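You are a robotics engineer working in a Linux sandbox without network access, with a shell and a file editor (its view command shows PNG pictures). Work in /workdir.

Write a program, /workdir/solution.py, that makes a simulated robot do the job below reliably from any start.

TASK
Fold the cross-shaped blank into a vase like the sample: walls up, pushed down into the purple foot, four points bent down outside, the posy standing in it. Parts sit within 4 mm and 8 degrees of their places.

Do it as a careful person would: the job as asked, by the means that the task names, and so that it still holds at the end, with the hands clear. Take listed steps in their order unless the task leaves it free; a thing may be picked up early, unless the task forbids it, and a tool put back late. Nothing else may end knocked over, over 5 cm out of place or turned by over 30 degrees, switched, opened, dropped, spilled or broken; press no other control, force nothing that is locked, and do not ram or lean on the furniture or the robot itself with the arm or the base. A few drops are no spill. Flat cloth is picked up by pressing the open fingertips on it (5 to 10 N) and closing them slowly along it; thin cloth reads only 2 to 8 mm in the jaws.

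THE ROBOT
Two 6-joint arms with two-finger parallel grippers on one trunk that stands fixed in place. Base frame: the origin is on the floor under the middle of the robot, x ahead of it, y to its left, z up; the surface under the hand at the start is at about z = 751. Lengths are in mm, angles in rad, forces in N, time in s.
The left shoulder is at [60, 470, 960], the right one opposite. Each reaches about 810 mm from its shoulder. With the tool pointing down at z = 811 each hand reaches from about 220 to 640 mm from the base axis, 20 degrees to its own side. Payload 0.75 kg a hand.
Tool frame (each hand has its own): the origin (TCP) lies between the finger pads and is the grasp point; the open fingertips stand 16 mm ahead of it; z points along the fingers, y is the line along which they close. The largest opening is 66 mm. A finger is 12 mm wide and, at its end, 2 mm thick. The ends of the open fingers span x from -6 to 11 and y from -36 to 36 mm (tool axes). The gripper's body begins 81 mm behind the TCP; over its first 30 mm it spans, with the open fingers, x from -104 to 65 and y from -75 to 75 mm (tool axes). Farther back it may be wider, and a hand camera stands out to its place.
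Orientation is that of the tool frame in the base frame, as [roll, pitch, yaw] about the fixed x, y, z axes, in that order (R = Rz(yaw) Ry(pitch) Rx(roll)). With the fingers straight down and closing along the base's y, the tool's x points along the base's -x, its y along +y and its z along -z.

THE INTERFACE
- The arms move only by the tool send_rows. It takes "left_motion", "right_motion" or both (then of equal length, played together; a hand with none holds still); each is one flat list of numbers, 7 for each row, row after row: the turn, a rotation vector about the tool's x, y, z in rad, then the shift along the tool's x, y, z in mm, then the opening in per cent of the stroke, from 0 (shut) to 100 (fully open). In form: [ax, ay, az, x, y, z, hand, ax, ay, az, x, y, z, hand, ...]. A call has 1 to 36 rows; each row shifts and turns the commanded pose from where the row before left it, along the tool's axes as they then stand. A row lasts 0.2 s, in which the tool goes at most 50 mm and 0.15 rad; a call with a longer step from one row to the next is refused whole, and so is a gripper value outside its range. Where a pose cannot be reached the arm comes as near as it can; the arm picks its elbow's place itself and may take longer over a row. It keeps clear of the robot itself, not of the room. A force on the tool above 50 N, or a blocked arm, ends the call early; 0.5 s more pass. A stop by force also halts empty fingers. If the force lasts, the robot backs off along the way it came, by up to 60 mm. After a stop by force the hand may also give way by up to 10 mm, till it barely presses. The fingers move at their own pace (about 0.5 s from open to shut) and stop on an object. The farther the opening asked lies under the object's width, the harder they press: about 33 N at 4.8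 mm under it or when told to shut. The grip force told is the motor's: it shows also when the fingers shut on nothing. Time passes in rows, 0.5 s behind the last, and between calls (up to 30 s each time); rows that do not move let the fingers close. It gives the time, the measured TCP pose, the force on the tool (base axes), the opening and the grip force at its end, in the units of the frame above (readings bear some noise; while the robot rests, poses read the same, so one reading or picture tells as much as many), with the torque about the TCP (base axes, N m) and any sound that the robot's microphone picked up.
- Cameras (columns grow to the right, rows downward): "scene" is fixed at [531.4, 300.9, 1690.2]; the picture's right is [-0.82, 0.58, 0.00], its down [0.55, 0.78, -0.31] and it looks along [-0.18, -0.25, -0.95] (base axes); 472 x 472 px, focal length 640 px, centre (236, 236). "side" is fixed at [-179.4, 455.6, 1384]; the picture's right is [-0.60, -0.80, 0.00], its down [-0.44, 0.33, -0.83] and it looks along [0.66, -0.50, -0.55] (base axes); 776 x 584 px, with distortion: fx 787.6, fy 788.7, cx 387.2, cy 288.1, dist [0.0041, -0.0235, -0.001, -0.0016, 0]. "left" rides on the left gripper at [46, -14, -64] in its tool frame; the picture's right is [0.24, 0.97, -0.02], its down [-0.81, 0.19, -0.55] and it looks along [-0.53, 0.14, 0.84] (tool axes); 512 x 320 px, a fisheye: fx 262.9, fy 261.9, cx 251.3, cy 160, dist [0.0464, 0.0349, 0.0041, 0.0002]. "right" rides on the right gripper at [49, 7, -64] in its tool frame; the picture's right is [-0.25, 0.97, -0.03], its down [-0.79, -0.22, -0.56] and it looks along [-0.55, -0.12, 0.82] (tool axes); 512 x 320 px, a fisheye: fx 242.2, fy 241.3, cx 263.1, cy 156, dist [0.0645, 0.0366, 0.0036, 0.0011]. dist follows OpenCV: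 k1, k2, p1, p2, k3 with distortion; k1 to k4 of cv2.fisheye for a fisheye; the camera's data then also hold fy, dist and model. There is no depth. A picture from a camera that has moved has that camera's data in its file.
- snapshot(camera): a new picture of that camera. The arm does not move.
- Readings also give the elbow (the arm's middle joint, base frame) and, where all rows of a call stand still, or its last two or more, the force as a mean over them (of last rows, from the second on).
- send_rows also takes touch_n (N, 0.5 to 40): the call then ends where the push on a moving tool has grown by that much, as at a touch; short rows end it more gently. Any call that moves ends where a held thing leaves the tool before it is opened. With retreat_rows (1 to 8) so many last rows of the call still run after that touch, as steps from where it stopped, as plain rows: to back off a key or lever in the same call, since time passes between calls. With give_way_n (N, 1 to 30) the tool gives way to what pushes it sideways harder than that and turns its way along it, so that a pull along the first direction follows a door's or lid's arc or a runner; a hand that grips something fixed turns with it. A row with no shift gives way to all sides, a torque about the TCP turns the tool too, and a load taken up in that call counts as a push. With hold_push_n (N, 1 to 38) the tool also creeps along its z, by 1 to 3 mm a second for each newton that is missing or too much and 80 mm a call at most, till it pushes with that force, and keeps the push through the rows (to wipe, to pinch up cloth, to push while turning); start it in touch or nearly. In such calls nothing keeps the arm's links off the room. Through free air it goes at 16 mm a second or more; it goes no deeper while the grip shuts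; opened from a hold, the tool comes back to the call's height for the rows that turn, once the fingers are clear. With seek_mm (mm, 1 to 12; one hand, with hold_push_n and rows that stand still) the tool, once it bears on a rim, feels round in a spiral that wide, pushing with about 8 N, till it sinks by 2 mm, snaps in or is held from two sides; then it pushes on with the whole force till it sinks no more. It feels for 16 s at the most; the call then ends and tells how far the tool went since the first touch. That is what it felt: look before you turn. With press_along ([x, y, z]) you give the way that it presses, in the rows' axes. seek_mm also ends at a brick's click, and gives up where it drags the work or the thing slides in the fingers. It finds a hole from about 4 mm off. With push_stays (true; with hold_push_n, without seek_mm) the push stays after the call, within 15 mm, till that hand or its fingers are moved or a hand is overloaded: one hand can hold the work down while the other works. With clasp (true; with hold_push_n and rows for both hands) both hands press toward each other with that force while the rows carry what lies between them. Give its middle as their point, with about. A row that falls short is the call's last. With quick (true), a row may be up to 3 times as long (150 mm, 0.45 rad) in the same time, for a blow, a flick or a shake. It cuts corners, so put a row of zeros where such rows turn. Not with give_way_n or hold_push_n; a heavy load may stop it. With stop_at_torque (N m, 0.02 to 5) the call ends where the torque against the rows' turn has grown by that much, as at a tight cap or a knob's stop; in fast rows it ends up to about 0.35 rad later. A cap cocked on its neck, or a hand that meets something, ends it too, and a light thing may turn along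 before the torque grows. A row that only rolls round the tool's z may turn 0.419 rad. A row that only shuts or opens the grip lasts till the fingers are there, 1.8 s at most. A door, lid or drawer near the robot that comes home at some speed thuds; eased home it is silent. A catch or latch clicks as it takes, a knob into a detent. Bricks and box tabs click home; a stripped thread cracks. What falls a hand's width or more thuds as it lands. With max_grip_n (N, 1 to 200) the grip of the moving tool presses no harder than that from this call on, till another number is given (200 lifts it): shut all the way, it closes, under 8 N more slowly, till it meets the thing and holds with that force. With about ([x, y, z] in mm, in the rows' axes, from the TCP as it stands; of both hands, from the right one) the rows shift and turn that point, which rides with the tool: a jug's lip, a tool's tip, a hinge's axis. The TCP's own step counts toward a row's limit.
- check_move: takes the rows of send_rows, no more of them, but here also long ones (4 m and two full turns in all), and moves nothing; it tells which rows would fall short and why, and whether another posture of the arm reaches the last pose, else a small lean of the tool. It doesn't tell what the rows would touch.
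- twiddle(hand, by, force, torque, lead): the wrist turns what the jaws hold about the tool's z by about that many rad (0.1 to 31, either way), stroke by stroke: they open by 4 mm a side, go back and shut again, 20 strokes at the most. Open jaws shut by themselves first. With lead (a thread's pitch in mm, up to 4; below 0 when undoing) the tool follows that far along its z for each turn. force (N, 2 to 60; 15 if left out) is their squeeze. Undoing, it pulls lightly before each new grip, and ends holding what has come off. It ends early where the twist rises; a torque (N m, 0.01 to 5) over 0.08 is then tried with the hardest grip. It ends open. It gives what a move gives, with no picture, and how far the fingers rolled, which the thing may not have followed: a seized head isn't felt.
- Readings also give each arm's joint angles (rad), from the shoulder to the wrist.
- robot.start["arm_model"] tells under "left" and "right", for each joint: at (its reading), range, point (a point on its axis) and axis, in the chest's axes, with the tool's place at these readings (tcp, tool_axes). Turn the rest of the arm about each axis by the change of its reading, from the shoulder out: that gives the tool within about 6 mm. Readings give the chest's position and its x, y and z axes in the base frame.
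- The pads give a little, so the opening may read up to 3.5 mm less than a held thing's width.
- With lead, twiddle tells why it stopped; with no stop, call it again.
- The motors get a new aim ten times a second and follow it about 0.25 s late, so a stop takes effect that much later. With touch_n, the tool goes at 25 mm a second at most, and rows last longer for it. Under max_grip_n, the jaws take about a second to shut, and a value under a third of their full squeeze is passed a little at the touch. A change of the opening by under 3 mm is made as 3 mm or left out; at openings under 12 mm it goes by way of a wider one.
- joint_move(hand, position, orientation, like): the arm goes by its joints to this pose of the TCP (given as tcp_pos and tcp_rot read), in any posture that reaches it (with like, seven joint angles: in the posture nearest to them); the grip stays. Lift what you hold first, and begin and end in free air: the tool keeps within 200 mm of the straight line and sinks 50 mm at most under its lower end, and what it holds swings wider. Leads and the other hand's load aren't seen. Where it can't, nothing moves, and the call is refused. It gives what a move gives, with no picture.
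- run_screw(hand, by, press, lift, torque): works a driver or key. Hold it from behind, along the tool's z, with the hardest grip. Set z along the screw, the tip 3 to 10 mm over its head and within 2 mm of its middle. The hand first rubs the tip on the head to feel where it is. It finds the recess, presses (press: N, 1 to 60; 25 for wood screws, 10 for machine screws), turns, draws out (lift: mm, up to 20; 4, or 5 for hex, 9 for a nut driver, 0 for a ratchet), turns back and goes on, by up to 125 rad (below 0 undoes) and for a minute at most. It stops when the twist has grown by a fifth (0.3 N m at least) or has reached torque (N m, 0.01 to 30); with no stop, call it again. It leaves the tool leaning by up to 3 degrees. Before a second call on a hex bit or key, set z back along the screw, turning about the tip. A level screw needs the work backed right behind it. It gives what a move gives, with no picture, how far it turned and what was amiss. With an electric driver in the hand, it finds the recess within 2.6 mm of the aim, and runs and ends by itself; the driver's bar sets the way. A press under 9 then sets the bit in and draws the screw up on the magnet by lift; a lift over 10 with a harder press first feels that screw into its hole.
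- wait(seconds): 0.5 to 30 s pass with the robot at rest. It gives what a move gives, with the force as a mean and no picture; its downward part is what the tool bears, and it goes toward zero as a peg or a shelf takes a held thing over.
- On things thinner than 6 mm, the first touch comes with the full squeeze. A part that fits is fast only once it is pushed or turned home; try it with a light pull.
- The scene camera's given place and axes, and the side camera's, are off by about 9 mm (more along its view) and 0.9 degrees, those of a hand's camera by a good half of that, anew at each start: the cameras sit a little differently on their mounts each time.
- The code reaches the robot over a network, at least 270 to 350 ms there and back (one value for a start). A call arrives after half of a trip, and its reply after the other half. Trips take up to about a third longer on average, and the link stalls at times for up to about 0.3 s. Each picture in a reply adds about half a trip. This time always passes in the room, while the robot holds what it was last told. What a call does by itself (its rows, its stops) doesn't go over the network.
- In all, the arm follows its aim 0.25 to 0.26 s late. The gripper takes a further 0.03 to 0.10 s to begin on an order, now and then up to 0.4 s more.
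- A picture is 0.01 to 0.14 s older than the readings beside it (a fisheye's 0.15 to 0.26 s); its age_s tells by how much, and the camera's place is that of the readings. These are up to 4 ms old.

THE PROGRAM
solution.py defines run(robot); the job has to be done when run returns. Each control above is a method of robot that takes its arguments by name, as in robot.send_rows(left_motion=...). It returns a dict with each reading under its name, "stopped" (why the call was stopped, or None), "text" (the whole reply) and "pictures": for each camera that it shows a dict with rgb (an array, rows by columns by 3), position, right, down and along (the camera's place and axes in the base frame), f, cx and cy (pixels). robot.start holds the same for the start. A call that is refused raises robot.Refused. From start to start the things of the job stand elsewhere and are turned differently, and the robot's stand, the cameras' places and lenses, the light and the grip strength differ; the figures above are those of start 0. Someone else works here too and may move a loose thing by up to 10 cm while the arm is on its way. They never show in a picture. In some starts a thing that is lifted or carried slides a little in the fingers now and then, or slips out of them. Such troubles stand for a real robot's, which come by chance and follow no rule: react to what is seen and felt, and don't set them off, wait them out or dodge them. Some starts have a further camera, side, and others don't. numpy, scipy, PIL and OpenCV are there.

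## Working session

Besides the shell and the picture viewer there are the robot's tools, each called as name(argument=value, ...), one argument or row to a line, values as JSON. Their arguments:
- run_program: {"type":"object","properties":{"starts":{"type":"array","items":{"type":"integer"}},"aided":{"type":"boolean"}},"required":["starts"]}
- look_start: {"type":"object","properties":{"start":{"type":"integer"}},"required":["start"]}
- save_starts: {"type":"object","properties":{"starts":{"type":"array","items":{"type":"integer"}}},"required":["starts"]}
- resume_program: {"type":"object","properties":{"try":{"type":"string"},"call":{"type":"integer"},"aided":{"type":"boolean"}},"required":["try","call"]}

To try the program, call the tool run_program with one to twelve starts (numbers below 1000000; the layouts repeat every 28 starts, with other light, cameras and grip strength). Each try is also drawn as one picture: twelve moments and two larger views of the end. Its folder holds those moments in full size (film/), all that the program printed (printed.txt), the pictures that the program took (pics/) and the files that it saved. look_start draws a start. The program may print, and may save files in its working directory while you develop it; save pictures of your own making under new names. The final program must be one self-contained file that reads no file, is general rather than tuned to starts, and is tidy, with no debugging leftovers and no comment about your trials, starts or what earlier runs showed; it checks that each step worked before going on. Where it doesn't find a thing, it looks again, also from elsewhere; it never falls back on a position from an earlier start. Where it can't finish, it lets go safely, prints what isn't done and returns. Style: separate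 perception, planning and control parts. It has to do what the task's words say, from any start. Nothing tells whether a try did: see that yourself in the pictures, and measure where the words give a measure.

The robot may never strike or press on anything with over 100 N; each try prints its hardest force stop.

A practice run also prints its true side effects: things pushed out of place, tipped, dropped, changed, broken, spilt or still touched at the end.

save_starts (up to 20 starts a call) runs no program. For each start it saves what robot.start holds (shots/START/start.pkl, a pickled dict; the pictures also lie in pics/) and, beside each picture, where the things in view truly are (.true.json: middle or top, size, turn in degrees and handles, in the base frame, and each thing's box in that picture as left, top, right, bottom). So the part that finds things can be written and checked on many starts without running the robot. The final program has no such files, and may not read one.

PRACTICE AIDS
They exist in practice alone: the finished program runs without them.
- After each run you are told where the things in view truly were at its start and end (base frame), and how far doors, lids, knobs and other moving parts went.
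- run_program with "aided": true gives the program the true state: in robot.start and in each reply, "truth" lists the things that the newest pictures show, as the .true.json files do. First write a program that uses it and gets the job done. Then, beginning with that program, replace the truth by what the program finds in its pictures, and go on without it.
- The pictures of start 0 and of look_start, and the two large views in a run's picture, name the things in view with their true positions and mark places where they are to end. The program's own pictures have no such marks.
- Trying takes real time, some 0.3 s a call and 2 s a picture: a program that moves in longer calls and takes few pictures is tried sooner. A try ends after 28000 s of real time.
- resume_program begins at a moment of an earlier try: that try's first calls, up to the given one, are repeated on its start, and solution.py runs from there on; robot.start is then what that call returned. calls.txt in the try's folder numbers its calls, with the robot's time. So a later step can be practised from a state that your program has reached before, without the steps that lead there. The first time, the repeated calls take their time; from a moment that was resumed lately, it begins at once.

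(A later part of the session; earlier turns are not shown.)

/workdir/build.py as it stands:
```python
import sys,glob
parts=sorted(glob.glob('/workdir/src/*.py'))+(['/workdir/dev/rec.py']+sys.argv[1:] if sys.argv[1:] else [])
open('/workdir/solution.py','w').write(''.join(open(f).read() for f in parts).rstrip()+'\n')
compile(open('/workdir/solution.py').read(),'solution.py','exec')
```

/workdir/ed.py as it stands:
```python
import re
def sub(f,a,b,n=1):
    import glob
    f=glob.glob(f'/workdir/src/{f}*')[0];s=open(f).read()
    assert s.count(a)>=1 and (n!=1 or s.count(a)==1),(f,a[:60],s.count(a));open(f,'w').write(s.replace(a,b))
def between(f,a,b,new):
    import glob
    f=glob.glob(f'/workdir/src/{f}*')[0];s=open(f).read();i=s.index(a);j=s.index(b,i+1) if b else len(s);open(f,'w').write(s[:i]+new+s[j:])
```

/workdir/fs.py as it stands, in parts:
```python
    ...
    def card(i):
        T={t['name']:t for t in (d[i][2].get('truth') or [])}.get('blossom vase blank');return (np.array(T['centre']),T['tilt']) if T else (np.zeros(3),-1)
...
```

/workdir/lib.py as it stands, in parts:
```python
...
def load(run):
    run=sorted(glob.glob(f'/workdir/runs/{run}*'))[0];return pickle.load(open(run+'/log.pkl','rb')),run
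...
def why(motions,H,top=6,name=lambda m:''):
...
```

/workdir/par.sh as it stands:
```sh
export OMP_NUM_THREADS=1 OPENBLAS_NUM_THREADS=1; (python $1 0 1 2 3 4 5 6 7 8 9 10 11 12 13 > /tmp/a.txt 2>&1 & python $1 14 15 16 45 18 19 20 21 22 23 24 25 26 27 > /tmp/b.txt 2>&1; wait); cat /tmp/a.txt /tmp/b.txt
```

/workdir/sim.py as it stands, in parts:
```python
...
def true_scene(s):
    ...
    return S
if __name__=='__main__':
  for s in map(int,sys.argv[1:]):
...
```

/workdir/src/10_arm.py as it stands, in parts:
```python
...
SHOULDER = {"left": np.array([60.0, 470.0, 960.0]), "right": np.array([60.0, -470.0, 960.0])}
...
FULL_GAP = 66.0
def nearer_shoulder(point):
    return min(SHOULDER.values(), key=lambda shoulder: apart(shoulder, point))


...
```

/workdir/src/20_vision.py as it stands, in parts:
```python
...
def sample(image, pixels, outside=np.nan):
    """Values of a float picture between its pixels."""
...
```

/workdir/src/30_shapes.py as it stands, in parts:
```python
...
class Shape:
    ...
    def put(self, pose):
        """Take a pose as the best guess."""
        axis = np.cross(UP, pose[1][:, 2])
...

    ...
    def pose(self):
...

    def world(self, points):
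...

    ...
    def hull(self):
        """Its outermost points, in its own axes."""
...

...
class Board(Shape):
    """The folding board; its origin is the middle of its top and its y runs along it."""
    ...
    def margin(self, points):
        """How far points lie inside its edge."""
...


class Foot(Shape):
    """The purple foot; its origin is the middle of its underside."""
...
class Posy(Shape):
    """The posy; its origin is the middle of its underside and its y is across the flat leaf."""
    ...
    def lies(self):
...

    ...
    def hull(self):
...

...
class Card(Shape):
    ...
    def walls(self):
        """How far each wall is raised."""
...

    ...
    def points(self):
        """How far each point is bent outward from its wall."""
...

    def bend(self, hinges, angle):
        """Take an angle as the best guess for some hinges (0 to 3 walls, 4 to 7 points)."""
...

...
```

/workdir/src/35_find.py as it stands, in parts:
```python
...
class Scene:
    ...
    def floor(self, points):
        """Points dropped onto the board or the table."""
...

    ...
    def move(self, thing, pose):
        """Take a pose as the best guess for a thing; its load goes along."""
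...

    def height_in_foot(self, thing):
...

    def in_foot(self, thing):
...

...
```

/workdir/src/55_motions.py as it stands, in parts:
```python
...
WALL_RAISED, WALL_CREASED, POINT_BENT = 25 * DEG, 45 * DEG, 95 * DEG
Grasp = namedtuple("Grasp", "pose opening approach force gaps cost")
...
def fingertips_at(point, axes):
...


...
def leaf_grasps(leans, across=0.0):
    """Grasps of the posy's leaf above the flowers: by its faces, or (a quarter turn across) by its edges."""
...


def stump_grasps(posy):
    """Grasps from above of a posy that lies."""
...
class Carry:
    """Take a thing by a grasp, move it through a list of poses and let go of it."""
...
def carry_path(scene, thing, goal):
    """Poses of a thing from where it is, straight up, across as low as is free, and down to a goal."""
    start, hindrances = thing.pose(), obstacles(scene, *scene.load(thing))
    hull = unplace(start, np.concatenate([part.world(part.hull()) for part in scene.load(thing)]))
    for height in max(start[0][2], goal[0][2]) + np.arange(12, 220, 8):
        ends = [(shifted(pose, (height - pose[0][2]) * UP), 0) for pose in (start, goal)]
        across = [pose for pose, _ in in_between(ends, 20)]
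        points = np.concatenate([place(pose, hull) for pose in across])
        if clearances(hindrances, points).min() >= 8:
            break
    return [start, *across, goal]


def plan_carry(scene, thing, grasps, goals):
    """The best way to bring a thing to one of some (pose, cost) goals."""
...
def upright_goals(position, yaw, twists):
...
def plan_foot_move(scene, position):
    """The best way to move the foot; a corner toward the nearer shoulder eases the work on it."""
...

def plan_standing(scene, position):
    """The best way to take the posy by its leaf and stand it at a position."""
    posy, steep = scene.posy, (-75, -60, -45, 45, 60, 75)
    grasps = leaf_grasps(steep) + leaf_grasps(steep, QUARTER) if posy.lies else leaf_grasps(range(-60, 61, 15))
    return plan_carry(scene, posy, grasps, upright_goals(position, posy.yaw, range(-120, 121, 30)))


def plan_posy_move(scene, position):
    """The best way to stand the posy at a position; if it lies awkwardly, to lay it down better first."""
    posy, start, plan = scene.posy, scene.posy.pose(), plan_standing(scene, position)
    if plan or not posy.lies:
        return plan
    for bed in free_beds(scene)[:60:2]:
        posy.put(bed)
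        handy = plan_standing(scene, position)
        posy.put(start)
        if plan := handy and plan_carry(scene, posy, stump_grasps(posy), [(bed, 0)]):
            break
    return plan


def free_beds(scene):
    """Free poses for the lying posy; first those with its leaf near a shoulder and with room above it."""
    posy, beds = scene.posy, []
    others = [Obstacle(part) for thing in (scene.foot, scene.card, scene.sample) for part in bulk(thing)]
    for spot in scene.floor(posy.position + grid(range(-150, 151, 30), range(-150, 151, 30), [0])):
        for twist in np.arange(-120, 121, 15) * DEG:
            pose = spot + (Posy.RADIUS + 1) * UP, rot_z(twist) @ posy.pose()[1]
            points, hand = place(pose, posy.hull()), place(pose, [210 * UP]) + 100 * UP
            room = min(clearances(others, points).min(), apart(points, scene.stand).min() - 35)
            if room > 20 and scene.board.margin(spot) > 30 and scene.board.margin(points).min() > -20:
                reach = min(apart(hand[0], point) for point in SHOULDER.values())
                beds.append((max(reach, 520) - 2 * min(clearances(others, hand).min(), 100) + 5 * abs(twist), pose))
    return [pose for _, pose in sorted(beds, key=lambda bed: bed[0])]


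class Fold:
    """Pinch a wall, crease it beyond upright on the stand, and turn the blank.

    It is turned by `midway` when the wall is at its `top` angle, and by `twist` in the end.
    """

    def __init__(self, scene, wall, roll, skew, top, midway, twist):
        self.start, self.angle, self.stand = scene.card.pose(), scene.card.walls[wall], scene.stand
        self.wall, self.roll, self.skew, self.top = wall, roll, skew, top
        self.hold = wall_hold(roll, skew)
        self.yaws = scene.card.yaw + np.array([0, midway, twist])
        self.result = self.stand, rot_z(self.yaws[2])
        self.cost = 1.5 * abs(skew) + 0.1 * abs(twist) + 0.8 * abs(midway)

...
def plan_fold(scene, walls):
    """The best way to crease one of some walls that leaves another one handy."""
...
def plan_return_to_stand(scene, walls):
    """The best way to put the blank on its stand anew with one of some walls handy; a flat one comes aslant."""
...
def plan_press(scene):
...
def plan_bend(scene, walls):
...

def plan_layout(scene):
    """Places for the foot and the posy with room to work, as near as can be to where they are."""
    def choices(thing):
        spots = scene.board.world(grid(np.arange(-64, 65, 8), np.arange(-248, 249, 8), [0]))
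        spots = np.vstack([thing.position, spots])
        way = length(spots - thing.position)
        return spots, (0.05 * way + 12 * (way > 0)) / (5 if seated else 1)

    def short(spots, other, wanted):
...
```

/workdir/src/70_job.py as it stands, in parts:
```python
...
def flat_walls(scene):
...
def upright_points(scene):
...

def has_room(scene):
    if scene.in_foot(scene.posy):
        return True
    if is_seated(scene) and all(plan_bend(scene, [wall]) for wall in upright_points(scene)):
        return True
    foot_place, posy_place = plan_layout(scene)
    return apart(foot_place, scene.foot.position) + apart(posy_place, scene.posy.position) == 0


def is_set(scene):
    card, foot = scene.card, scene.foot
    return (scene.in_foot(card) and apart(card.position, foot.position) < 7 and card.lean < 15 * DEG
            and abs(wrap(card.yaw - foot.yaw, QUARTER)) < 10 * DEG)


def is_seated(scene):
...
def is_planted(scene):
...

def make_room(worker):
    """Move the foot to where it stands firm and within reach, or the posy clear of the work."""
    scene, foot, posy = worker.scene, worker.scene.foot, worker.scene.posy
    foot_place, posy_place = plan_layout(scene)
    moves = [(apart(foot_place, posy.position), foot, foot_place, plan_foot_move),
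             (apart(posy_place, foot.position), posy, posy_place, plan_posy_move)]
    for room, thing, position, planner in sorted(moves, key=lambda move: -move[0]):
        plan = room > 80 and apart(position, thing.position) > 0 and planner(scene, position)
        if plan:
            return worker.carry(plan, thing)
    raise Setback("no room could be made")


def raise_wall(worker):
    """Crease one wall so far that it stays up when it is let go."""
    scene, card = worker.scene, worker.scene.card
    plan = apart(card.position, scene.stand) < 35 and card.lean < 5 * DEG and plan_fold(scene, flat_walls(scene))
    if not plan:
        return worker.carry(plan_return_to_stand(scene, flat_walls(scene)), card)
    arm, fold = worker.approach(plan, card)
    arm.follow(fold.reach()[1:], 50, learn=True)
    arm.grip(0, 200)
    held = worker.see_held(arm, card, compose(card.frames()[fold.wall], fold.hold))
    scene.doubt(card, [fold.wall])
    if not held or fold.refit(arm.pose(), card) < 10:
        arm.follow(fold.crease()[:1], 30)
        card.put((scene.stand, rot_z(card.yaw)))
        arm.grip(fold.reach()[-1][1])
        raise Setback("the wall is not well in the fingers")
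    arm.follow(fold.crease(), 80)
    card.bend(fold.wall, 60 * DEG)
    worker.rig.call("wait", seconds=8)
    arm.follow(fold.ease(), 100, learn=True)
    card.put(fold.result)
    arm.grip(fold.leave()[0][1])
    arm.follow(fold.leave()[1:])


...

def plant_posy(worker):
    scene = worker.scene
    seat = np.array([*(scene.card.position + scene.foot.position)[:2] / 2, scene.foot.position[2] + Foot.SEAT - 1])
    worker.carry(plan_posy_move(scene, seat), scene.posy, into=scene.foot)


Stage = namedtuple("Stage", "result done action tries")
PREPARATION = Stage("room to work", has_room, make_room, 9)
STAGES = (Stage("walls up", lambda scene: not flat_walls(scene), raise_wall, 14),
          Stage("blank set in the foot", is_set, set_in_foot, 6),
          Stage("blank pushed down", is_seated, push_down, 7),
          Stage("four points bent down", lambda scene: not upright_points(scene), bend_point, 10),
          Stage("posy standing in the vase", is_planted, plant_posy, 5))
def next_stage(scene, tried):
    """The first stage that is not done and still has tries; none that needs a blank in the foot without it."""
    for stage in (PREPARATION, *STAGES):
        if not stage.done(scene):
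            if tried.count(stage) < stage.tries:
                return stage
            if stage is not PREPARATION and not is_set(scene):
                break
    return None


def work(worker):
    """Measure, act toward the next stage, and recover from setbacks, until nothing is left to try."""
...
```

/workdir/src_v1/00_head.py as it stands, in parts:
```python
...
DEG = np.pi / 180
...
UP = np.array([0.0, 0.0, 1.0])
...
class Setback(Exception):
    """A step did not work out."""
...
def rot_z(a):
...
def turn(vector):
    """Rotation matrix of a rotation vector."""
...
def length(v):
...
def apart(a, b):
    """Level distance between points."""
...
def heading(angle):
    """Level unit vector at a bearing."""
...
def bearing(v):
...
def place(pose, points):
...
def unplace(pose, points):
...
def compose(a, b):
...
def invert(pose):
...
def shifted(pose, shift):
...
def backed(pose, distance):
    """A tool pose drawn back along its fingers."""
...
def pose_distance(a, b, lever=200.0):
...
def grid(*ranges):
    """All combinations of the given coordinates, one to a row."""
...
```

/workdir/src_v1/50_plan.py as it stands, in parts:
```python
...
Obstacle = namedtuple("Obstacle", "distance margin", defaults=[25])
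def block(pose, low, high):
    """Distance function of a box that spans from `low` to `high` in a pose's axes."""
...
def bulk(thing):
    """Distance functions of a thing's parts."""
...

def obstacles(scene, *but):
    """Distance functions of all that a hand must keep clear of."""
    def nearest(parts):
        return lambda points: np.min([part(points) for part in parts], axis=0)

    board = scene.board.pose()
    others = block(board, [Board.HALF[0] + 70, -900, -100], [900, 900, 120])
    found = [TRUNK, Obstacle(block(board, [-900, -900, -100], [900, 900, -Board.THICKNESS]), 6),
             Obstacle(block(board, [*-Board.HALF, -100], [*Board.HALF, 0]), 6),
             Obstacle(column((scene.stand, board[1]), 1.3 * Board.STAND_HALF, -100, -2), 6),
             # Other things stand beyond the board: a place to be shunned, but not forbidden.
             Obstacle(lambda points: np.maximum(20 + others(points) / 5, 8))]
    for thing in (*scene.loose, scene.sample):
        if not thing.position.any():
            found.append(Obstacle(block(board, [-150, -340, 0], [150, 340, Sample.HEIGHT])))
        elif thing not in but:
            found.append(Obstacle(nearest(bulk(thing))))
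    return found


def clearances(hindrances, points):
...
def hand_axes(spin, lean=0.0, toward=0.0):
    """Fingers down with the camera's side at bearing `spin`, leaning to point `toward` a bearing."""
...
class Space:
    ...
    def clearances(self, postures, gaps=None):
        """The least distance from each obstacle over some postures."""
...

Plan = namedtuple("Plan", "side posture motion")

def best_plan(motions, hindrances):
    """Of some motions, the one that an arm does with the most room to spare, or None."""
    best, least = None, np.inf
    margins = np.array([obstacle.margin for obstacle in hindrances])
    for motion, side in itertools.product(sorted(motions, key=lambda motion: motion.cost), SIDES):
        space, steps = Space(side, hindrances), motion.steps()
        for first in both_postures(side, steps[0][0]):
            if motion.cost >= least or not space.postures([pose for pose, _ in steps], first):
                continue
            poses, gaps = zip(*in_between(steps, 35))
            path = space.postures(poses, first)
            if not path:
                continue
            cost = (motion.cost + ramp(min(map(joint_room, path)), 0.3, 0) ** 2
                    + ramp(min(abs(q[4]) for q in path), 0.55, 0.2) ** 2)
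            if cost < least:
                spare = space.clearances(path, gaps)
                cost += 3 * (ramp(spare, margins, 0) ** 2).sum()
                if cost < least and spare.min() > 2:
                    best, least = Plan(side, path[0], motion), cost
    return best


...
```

View /workdir/v/a.png

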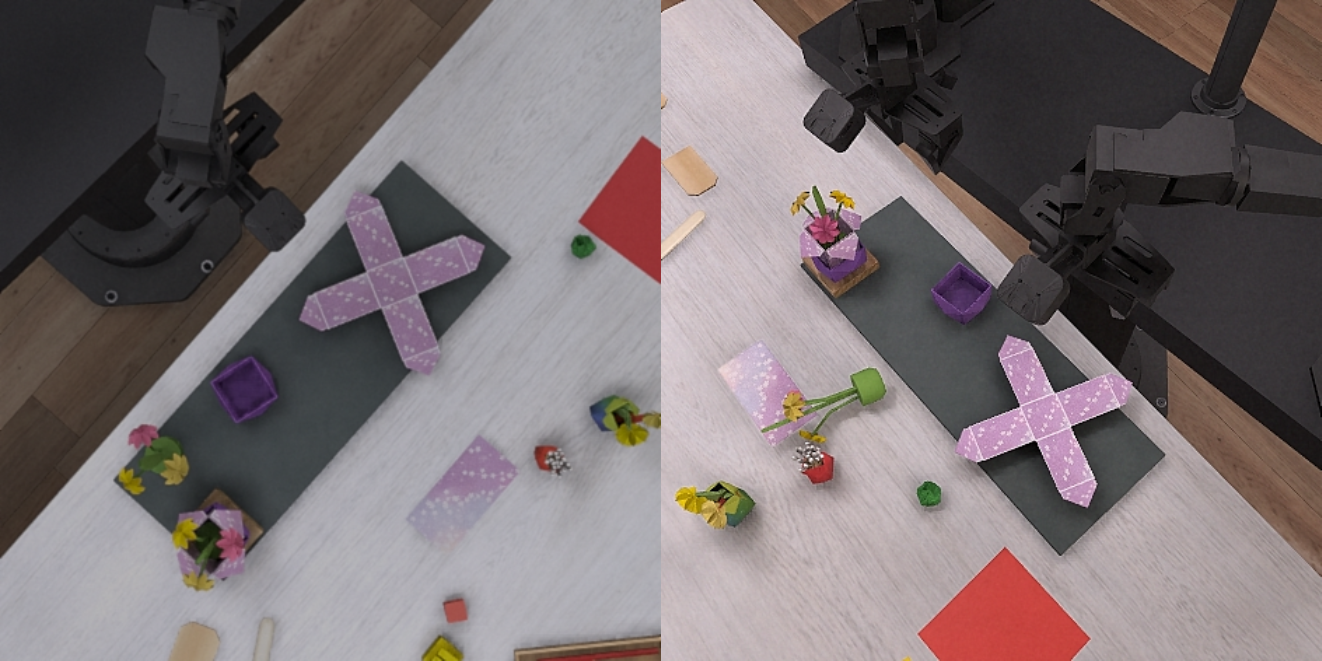

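```bash
cd /workdir && cat > s4.py <<'E'
from lib import *
from sim import true_scene
S=true_scene(2);S.posy.put((np.array([800,0,768.]),np.eye(3)))
for by in eval(sys.argv[1]):
    o=f'{by:5d} '
    for bx in (-66,-50):
        p=S.board.world([bx,by,0]);o+=f' [{apart(p,nearer_shoulder(p)):.0f}]'
        for dy in (0,22,45,67):
            yaw=bearing(nearer_shoulder(p)-p)+dy*DEG
            S.foot.put((p,rot_z(yaw)));S.card.put((p+31*UP,rot_z(yaw)));S.card.bend(range(4),60*DEG);o+=' '+('P' if plan_press(S) else '-')
            S.card.put((p+4*UP,rot_z(yaw)));S.card.bend(range(4),88*DEG)
            for w in range(4): P=plan_bend(S,[w]);o+=(P.side[0].upper() if P.motion.cost==0 else P.side[0]) if P else '.'
    print(o,flush=True)
E
export OMP_NUM_THREADS=1; (python s4.py "[100,170,200,230,255]" > /tmp/a.txt & python s4.py "[-255,-220,-190,-160,-130,-100,-70]"; wait; cat /tmp/a.txt)
```

```text
 -255  [496] -.r.r -rrrr -r.r. -r.r. [510] -.r.r -.... -r... -r.r.
 -220  [512] -rrrr -r.r. -r.r. -r.r. [526] -...r -r... -r.r. -r.r.
 -190  [527] Pr.rr Pr.r. Pr.r. Pr.rr [540] -r... -r.r. -r.r. -r.r.
 -160  [543] Pr..r Pr.rr Pr.rr Pr.rr [556] P.... Pr.r. Pr.r. Pr.r.
 -130  [560] P...R Pr..r Pr.rr Pr.rr [573] -...r -.... -r.r. -r.r.
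 -100  [579] -.r.r -.r.r -rrrr -r.r. [591] -.r.r -...r -r..r -r.r.
  -70  [598] -.r.r -.r.r -.... -r.r. [610] -.r.r -...r -.... -r...
  100  [536] PlLLL PlLLL PLLLL PLLLl [547] P.L.L PlLlL PlLLl PLlLl
  170  [490] PLLLL PLLLL PLLLL PLLLL [502] PLLLL PLLLL PLLLL PLLLL
  200  [472] PLLLL PLLLL PLLLL PLLLL [485] PLLLL PLLLL PLLLL PLLLL
  230  [455] PLLLL PLLLL PLLLL PLLLL [468] PLLLL PLLLL PLLLL PLLLL
  255  [442] PLLLL PLLLL PLLLL PLLLL [456] PLLLL PLLLL PLLLL PLLLL
```

```bash
cd /workdir && python - <<'E'
from ed import *
between('55','def plan_layout',None,'''def in_sweep(scene, thing):
    """Whether a thing is in the way of the flat blank as it is turned on its stand."""
    return scene.card.walls.min() < WALL_CREASED and apart(thing.world(thing.hull()), scene.stand).min() < 138


def better_layouts(scene):
    """Some pairs of places for the foot and the posy with more room to work than now, the best first."""
    def short(spots, other, wanted):
        return np.maximum(wanted - apart(spots, other), 0)

    def beyond_reach(a, a_most, b, b_most):
        """How far two places are from being both within the reach of one arm."""
        return np.min([np.maximum(apart(a, point) - a_most, 0) + np.maximum(apart(b, point) - b_most, 0)
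                       for point in SHOULDER.values()], axis=0)

    def choices(thing):
        spots = scene.board.world(grid(np.arange(-64, 65, 8), np.arange(-252, 253, 8), [0]))
        spots = np.vstack([thing.position, spots])
        way = length(spots - thing.position)
        return spots, (0.05 * way + 12 * (way > 0)) / (5 if seated else 1) + beyond_reach(spots, 670, spots[0], 690)

    card, foot, posy = scene.card, scene.foot, scene.posy
    seated = scene.in_foot(card) and scene.height_in_foot(card) < 15
    on_stand = 131 if card.walls.min() < WALL_CREASED else 40 if scene.in_foot(card) else 70
    feet, foot_cost = choices(foot)
    foot_cost += (2 * np.maximum(36 - scene.board.margin(feet), 0) + 2 * short(feet, scene.stand, on_stand + 54)
                  + 0.5 * short(feet, scene.sample.position, 175) + short(feet, scene.sample.position, 150))
    foot_cost[1:] += 1e6 * (scene.in_foot(card) and not seated)
    posies, posy_cost = choices(posy)
    posy_cost += 2 * short(posies, scene.stand, on_stand + 62) + short(posies, scene.sample.position, 125)
    posy_cost[0] += 1e4 * (posy.lies and (in_sweep(scene, posy) or card.points.min() > POINT_BENT))
    posy_cost[1:] += 1e3 * posy.lies
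    feet = feet[:, None]
    in_the_way = np.minimum(short(feet, posy.position, 110), short(posies, foot.position, 110))
    cost = (foot_cost[:, None] + posy_cost + beyond_reach(feet, 530, posies, 650) + in_the_way
            + 0.7 * short(feet, posies, 165))
    ranked = np.argsort(cost, axis=None)[:np.count_nonzero(cost < cost[0, 0])]
    picks = [ranked[rank - 1] for rank in 3 ** np.arange(10) if rank <= len(ranked)]
    return [(feet[pick // len(posies), 0], posies[pick % len(posies)]) for pick in picks]


''')
between('70','def has_room','def is_set','''def has_room(scene):
    if flat_walls(scene) and not (in_sweep(scene, scene.foot) or in_sweep(scene, scene.posy)):
        return True
    if is_seated(scene) and upright_points(scene) and all(plan_bend(scene, [w]) for w in upright_points(scene)):
        return True
    if not upright_points(scene) and not scene.posy.lies and plan_standing(scene, posy_seat(scene)):
        return True
    return scene.in_foot(scene.posy) or not better_layouts(scene)


''')
between('70','def make_room','def raise_wall','''def make_room(worker):
    """Move the foot to where it stands firm and within reach, or the posy clear of the work."""
    scene, foot, posy = worker.scene, worker.scene.foot, worker.scene.posy
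    for foot_place, posy_place in better_layouts(scene):
        moves = [(apart(foot_place, posy.position), foot, foot_place, plan_foot_move),
                 (apart(posy_place, foot.position), posy, posy_place, plan_posy_move)]
        for room, thing, position, planner in sorted(moves, key=lambda move: -move[0]):
            if plan := room > 80 and apart(position, thing.position) > 0 and planner(scene, position):
                return worker.carry(plan, thing)
    raise Setback("no room could be made")


''')
between('70','def plant_posy','Stage = ','''def plant_posy(worker):
    scene = worker.scene
    worker.carry(plan_posy_move(scene, posy_seat(scene)), scene.posy, into=scene.foot)


''')
sub('55','''def plan_standing(''','''def posy_seat(scene):
    middle = (scene.card.position + scene.foot.position) / 2
    return np.array([*middle[:2], scene.foot.position[2] + Foot.SEAT - 1])


def plan_standing(''')
s=open('sim.py').read();s=s[:s.index("if __name__")]+'''def dry(S,o):
    t0=time.time();o=[o]
    class W:
        scene=S
        def carry(s,P,th,into=None):
            if not P: raise Setback(th.NAME)
            g=P.motion.path[-1];o.append(f'{th.NAME[0]}{length(g[0]-th.position):.0f}{P.side[0]}');S.move(th,g)
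    tried=[]
    while stage:=next_stage(S,tried):
        tried.append(stage)
        try:
            if stage.action is raise_wall:
                P=plan_fold(S,flat_walls(S))
                if not P: W().carry(plan_return_to_stand(S,flat_walls(S)),S.card);S.card.put((S.stand,rot_z(S.card.yaw)));continue
                m=P.motion;o.append(f'{P.side[0].upper()}{"s"*bool(m.skew)}{"m"*bool(m.yaws[1]!=m.yaws[0])}');S.card.put(m.result);S.card.bend(m.wall,58*DEG)
            elif stage.action is push_down:
                P=plan_press(S);o.append(f'[{apart(S.foot.position,S.posy.position):.0f},{apart(S.foot.position,S.sample.position):.0f},{apart(S.foot.position,nearer_shoulder(S.foot.position)):.0f}]'+(P.side[0] if P else 'PRESS!!'));S.card.put((S.foot.position+4*UP,rot_z(S.foot.yaw)));S.card.bend([0,1,2,3],87*DEG)
            elif stage.action is bend_point:
                P=plan_bend(S,upright_points(S));o.append(P.side[0]+'*'*int(P.motion.cost>0) if P else 'BEND!!');S.card.bend(4+(P.motion.wall if P else upright_points(S)[0]),108*DEG)
            else: stage.action(W())
        except Setback as e: o.append(f'{str(e)[:7]}!!');tried+=[stage]*2
    print(*o,'' if is_planted(S) else 'FAIL!!',f'{time.time()-t0:.0f}s',flush=True)
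if __name__=='__main__':
  for s in map(int,sys.argv[1:]): dry(true_scene(s),f'{s}:')
'''
open('sim.py','w').write(s)
E
bash par.sh sim.py
```

```text
0: p134r f40r L L L L b215l [165,193,526]r r r r r p165r  8s
1: L L L L f199r b125l [165,288,506]l l l l l p165r  10s
2: Lsm Ls Ls Ls f332l p172r b120l [296,510,445]l l l l l p296l  8s
3: p72r f31r L L L L b189l [165,217,527]r r r r r p165r  9s
4: L L L L p49r f35r b197l [165,209,526]r r r r r p165r  9s
5: p31r f76r L L L L b196l [165,201,529]r r r r r p165r  9s
6: L L L L p60r b183l [171,221,506]r r r r r p171r  9s
7: Ls Ls Ls L p17r b223l [182,183,487]r r r r r p182r  8s
8: L L L L f135r p36r b128l [171,283,526]l l l l l p171r  9s
9: L L L L f200r b120l [160,318,494]l l l l l p160r  9s
10: Lsm Lm Lm Ls f64r b134l [166,281,525]r r r r r p166r  9s
11: p239r Ls Ls Ls L b195l [163,232,447]r r r r r p163r  8s
12: L L L L f110r b154l [166,246,530]r r r r r p166r  8s
13: L L L L f179r b144l [169,283,527]l r r r r p169r  9s
14: L L L L p65r f37r b220l [165,177,527]r r r r r p165r  8s
15: L L L L p57r f44r b190l [165,207,528]r r r r r p165r  8s
16: p169r f29r Lm Lm Lm Lm b188l [165,217,433]r r r r r p165r  9s
45: L L L L f167r b167l [168,250,528]r r r r r p168r  7s
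18: p24r f62r L L L L b189l [166,209,528]r r r r r p166r  8s
19: L L L L p84r f123r b189l [165,222,525]r r r r r p165r  8s
20: f62l L L L L b189l [160,217,504]l l l l l p160l  8s
21: f49r f36r f25r f41r f8r p281l L L L L b188l [154,212,531]r r r r r p154r  14s
22: L L L L f71r b248l [166,198,531]r r r r r p166r  9s
23: L L L L f90r b134l [166,267,530]l l l l l p166r  10s
24: p52r f13r Ls L L L b187l [167,219,509]r r r r r p167r  8s
25: L L L L f111r b170l [154,267,531]r p30r r r r r p168r  9s
26: L L L L f136r b173l [151,260,530]r l l l l p151r  9s
27: L L L L b228l [178,195,480]r r r r r no room!! no room!! no room!! posy!! posy!! FAIL!! 242s
```

```bash
cd /workdir && python - <<'E'
from ed import *
between('55','def stump_grasps','class Carry','''def stump_grasps(posy):
    """Grasps from above of a posy that lies."""
    along, grasps = bearing(posy.pose()[1][:, 2]), []
    for half, lean, tilt in np.array(list(itertools.product((0, 180), (0, 20, -20, 40), (0, 12, -12)))) * DEG:
        axes = turn(tilt * heading(along)) @ hand_axes(along + half, lean, along)
        hold = compose(invert(posy.pose()), backed(fingertips_at(posy.world(22 * UP), axes), -8))
        grasps.append(Grasp(hold, FULL_GAP, 50, 20, (38, 50), abs(lean) + 2 * abs(tilt)))
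    return grasps


''')
E
cat > s5.py <<'E'
from lib import *
from sim import true_scene
S=true_scene(27);S.card.put((S.foot.position+4*UP,rot_z(S.foot.yaw)));S.card.bend(range(4),88*DEG);S.card.bend(range(4,8),108*DEG)
posy=S.posy;start=posy.pose();a0=bearing(start[1][:,2]);print(unplace(S.board.pose(),posy.position),a0/DEG)
others=[Obstacle(part) for thing in (S.foot,S.card,S.sample) for part in bulk(thing)]
for bx,by in eval(sys.argv[1]):
    o=f'{bx:4d} {by:4d} '
    for a in range(0,360,30):
        bed=S.floor(S.board.world([bx,by,0]))+24*UP,rot_z(a*DEG-a0)@start[1];pts=place(bed,posy.hull())
        if min(clearances(others,pts).min(),apart(pts,S.stand).min()-35)<15: o+='  -- ';continue
        posy.put(bed);h=plan_standing(S,S.floor(bed[0]));posy.put(start)
        c=plan_carry(S,posy,stump_grasps(posy),[(bed,0)]);o+=f"  {c.side[0] if c else '.'}{h.side[0].upper() if h else '.'} "
    print(o,flush=True)
E
export OMP_NUM_THREADS=1; echo "            0    30   60   90   120  150  180  210  240  270  300  330"; (python s5.py "[(70,-100),(70,-50),(70,0),(70,50),(70,100)]" > /tmp/a.txt & python s5.py "[(20,0),(20,50),(-30,50),(70,230),(0,240)]"; wait; cat /tmp/a.txt)
```

```text
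            0    30   60   90   120  150  180  210  240  270  300  330
[126.49 -41.31  15.55] -17.091904528602747
  20    0   r.   rL   --   --   --   .L   --   --   --   --   l.   .. 
  20   50   l.   rL   --   --   --   .L   .R   --   --   --   r.   r. 
 -30   50   rL   --   --   --   rL   .L   ..   --   --   --   --   .. 
  70  230   l.   lL   lL   lL   .L   .L   --   --   --   lL   ..   .. 
   0  240   lL   lL   lL   .L   .L   .L   lL   lL   --   --   --   .. 
[126.49 -41.31  15.55] -17.091904528602747
  70 -100   r.   r.   rL   rL   --   --   --   --   --   --   --   rR 
  70  -50   r.   r.   rL   rL   rL   --   --   --   --   --   r.   rR 
  70    0   r.   rL   rL   rL   --   .L   --   --   --   l.   l.   rR 
  70   50   r.   rL   rL   --   --   --   .L   --   --   l.   l.   .. 
  70  100   ..   lL   lL   .L   --   --   --   ..   --   l.   l.   .. 
```

```bash
cd /workdir && python - <<'E'
from ed import *
sub('50','Plan = namedtuple("Plan", "side posture motion")','Plan = namedtuple("Plan", "side posture motion cost")')
sub('50','Plan(side, path[0], motion), cost','Plan(side, path[0], motion, cost), cost')
sub('50','''def obstacles(scene, *but):''','''def clutter(scene):
    """Distance function of the space beyond the board, where other things stand."""
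    return block(scene.board.pose(), [Board.HALF[0] + 70, -900, -100], [900, 900, 110])


def obstacles(scene, *but):''')
sub('50','''    board = scene.board.pose()
    others = block(board, [Board.HALF[0] + 70, -900, -100], [900, 900, 120])
''','''    board, others = scene.board.pose(), clutter(scene)
''')
sub('50','# Other things stand beyond the board: a place to be shunned, but not forbidden.','# The cluttered space is to be shunned, but is not forbidden.')
sub('55','start, hindrances = thing.pose(), obstacles(scene, *scene.load(thing))','start, hindrances = thing.pose(), obstacles(scene, *scene.load(thing)) + [Obstacle(clutter(scene))]')
between('55','def plan_posy_move','class Fold','''def free_beds(scene):
    """Free poses for the lying posy with its stump on the board, the nearest first."""
    posy, beds = scene.posy, []
    others = [Obstacle(part) for thing in (scene.foot, scene.card, scene.sample) for part in bulk(thing)]
    others += [Obstacle(clutter(scene)), Obstacle(lambda points: apart(points, scene.stand) - 35)]
    for spot in scene.board.world(grid([-60, -20, 20, 60], range(-250, 251, 50), [Posy.RADIUS + 1])):
        for twist in np.arange(-160, 161, 20) * DEG:
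            bed = spot, rot_z(twist) @ posy.pose()[1]
            points = place(bed, posy.hull())
            if clearances(others, points).min() > 20 and unplace(scene.board.pose(), points)[:, 0].min() > -110:
                beds.append(bed)
    return sorted(beds, key=lambda bed: pose_distance(bed, posy.pose(), 100))


def plan_righting(scene):
    """The best way to stand the lying posy up; if it lies awkwardly, to lay it down better first."""
    posy, start, beds = scene.posy, scene.posy.pose(), free_beds(scene)
    options = [(plan.cost, plan) for bed in beds[:12:4] if (plan := plan_standing(scene, scene.floor(bed[0])))]
    for bed in [] if options else beds[:60]:
        if laying := plan_carry(scene, posy, stump_grasps(posy), [(bed, 0)]):
            posy.put(bed)
            if standing := plan_standing(scene, scene.floor(bed[0])):
                options.append((laying.cost + standing.cost, laying))
            posy.put(start)
    return min(options, key=lambda option: option[0], default=(0, None))[1]


''')
sub('55','''    posy_cost[0] += 1e4 * (posy.lies and (in_sweep(scene, posy) or card.points.min() > POINT_BENT))
    posy_cost[1:] += 1e3 * posy.lies
''','''    posy_cost[1:] += 1e6 * posy.lies
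''')
s=open('src/55_motions.py').read().rstrip()+'''


def plan_room(scene):
    """The first move toward a better layout for which all moves can be made: its plan and its thing."""
    foot, posy = scene.foot, scene.posy
    for foot_place, posy_place in better_layouts(scene):
        moves = [(foot, foot_place, plan_foot_move), (posy, posy_place, plan_standing)]
        if apart(foot_place, posy.position) < apart(posy_place, foot.position):
            moves.reverse()
        plans, before = [], [thing.pose() for thing in scene.loose]
        for thing, position, planner in moves:
            if apart(position, thing.position) > 0:
                plans.append((planner(scene, position), thing))
                scene.move(thing, (position, thing.pose()[1]))
        for thing, pose in zip(scene.loose, before):
            thing.put(pose)
        if all(plan for plan, _ in plans):
            return plans[0]
    raise Setback("no room could be made")


'''
open('src/55_motions.py','w').write(s)
sub('70','''    if not upright_points(scene) and not scene.posy.lies and plan_standing''','''    if not upright_points(scene) and plan_standing''')
sub('70','''def has_room(scene):''','''def posy_may_stay(scene):
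    """A posy that lies may wait until it is in the way or is wanted."""
    return not scene.posy.lies or upright_points(scene) and not in_sweep(scene, scene.posy)


def has_room(scene):''')
between('70','def make_room','def raise_wall','''def right_posy(worker):
    worker.carry(plan_righting(worker.scene), worker.scene.posy)


def make_room(worker):
    """Move the foot to where it stands firm and within reach, or the posy clear of the work."""
    worker.carry(*plan_room(worker.scene))


''')
sub('70','plan_posy_move(scene, posy_seat','plan_standing(scene, posy_seat')
sub('70','PREPARATION = Stage("room to work", has_room, make_room, 9)','PREPARATIONS = (Stage("posy upright", posy_may_stay, right_posy, 6), Stage("room to work", has_room, make_room, 9))')
sub('70','(PREPARATION, *STAGES)','PREPARATIONS + STAGES')
sub('70','stage is not PREPARATION and','stage in STAGES and')
E
export OMP_NUM_THREADS=1; (python sim.py 21 2 1 11 > /tmp/a.txt & python sim.py 27; wait; cat /tmp/a.txt)
```

```text
27: L L L L b228l [178,195,480]r r r r r p299l p24l p344l  31s
21: no room!! no room!! no room!! Lsm Ls Ls Ls b198r [105,214,576]PRESS!! r* r* BEND!! BEND!! p105l  19s
2: Lsm Ls Ls Ls f332l p172r b120l [296,510,445]l l l l l p296l  8s
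1: L L L L f199r b125l [165,288,506]l l l l l p165r  10s
11: p239r Ls Ls Ls L b195l [163,232,447]r r r r r p163r  8s
```

```bash
cd /workdir && python - <<'E'
from lib import *
from sim import true_scene
S=true_scene(21);print([(t.NAME,t.position.round().tolist(),round(t.yaw/DEG)) for t in (S.board,S.card,S.foot,S.posy,S.sample)])
for f,p in better_layouts(S): print(f[:2].round(),p[:2].round(),apart(f,S.posy.position).round(),apart(p,S.foot.position).round(),bool(plan_foot_move(S,f)),bool(plan_standing(S,p)))
f,p=better_layouts(S)[0]
M=[Carry(g,carry_path(S,S.posy,pose)) for g in leaf_grasps(range(-60,61,15)) for pose,_ in upright_goals(p,S.posy.yaw,range(-120,121,30))]
why(M,obstacles(S,S.posy),5,lambda m:(round(m.grasp.cost/DEG),m.path[1][0][2]))
E
```

```text
[('board', [405.0, -48.0, 765.0], 4), ('blank', [390.0, 102.0, 796.0], -73), ('foot', [479.0, -75.0, 765.0], -132), ('posy', [481.0, 30.0, 765.0], 112), ('sample', [473.0, -289.0, 765.0], 4)]
[ 441. -106.] [ 355. -248.] 142.0 213.0 True False
[433. -98.] [ 355. -248.] 137.0 213.0 True False
[416. -91.] [ 355. -248.] 138.0 213.0 True False
[432. -90.] [ 354. -232.] 130.0 201.0 True False
[432. -90.] [ 362. -231.] 130.0 196.0 True False
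[376. -94.] [ 355. -248.] 163.0 213.0 True False
[425. -99.] [ 353. -224.] 141.0 195.0 True False
[400. -92.] [ 366. -295.] 147.0 248.0 True False
[ 451. -129.] [ 373. -279.] 162.0 230.0 True False
[352. -88.] [ 403. -253.] 175.0 193.0 True False
0 reachable
-0.15 right j3=27@4/25 obs7=4 (60, np.float64(817.0))
-0.15 right j3=27@4/25 obs7=4 (60, np.float64(817.0))
-0.15 right j3=27@4/25 obs7=-2 (60, np.float64(817.0))
-0.15 right j3=27@4/25 obs7=-2 (60, np.float64(817.0))
-0.15 right j3=27@4/25 obs7=-8 (60, np.float64(817.0))
```

```bash
cd /workdir && python - <<'E'
from ed import *
sub('55','''def better_layouts(scene):
    """Some pairs of places for the foot and the posy with more room to work than now, the best first."""''','''def layout_gains(scene):
    """Places for the foot and the posy (their present ones first), and the room to work that each pair gains."""''')
between('55','    ranked = np.argsort(cost',None,'''    return feet[:, 0], posies, cost[0, 0] - cost


def plan_room(scene):
    """The first move toward the best layout for which all moves can be made: its plan and its thing."""
    feet, posies, gains = layout_gains(scene)
    before = [thing.pose() for thing in scene.loose]
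    while gains.max() > 0:
        i, j = np.unravel_index(gains.argmax(), gains.shape)
        moves = [(scene.foot, plan_foot_move, feet, i, gains), (scene.posy, plan_standing, posies, j, gains.T)]
        if apart(feet[i], posies[0]) < apart(posies[j], feet[0]):
            moves.reverse()
        plans = []
        for thing, planner, places, chosen, own_gains in moves:
            if chosen:
                plans.append((planner(scene, places[chosen]), thing))
                scene.move(thing, (places[chosen], thing.pose()[1]))
                if not plans[-1][0]:
                    own_gains[1:][apart(places[1:], places[chosen]) < 45] = 0
        for thing, pose in zip(scene.loose, before):
            thing.put(pose)
        if all(plan for plan, _ in plans):
            return plans[0]
    raise Setback("no room could be made")


''')
sub('70','not better_layouts(scene)','layout_gains(scene)[2].max() <= 0')
E
export OMP_NUM_THREADS=1; cat > s6.py <<'E'
from lib import *
from sim import *
rng=np.random.default_rng(int(sys.argv[1]))
for s in map(int,sys.argv[1:]):
    if s==27: continue
    S=true_scene(s);d=np.array([*rng.uniform(-9,9,2),0])
    for t in (S.board,S.card,S.foot,S.posy,S.sample): t.put(shifted(t.pose(),d))
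    S.stand=S.stand+d;dry(S,f'{s}:')
E
bash par.sh s6.py | grep -E '!!|^21|^2:|\*'
```

```text
2: Lsm Ls Ls Ls f332l p164r b120l [304,510,447]l l l l l p304l  8s
9: L L L L p90r f75r b224l [165,177,531]r r r r r* p165r  10s
21: f136r p190l L L L L b188l [155,246,481]r r r r r p155r  9s
```

```bash
cd /workdir && python build.py dev/full.py && python -m pyflakes solution.py 2>/dev/null | head; cat dev/rec.py
```

```text
# ---------------- development harness
import pickle, time, traceback
_job_run = globals().get("run")
np.set_printoptions(precision=1, suppress=True, linewidth=200)
class Rec:
    def __init__(s, robot):
        s.r = robot; s.start = robot.start; s.Refused = robot.Refused; s.log = [('start', {}, dict(robot.start))]
        s.truth = {}; s.take(robot.start); s.notes = []
    def take(s, rep):
        t = rep.get('truth') or []
        for x in (t['things'] if isinstance(t, dict) else t): s.truth[x['name']] = x
    def __getattr__(s, n):
        def f(**kw):
            rep = getattr(s.r, n)(**kw); s.log.append((n, kw, dict(rep))); s.take(rep); return rep
        return f
    def note(s, *a):
        s.notes.append(f'[{len(s.log)-1}] ' + ' '.join(str(x) for x in a))
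    def save(s):
        pickle.dump(s.log, open('log.pkl', 'wb')); open('notes.txt', 'w').write('\n'.join(s.notes) + '\n')
    def state(s, tag='', cam='side'):
        if cam: s.snapshot(camera=cam)
        T = s.truth; o = tag
        for n in ('blossom vase blank', 'purple vase foot', 'paper posy'):
            t = T[n]; o += f" | {n[-5:]} {[int(x) for x in t['centre']]} y{t['yaw']:.0f} t{t['tilt']}"
        for k in ('wall', 'point'):
            o += f' | {k} ' + ' '.join(f"{T[f'blossom vase blank {w} {k}']['now']:.1f}" for w in ('front', 'right', 'back', 'left'))
        s.note(o)
def run(robot):
    global REC
    REC = Rec(robot)
    try: experiment(REC)
    except Exception: REC.note(traceback.format_exc()); print(traceback.format_exc()[-600:])
    finally: REC.save()
```

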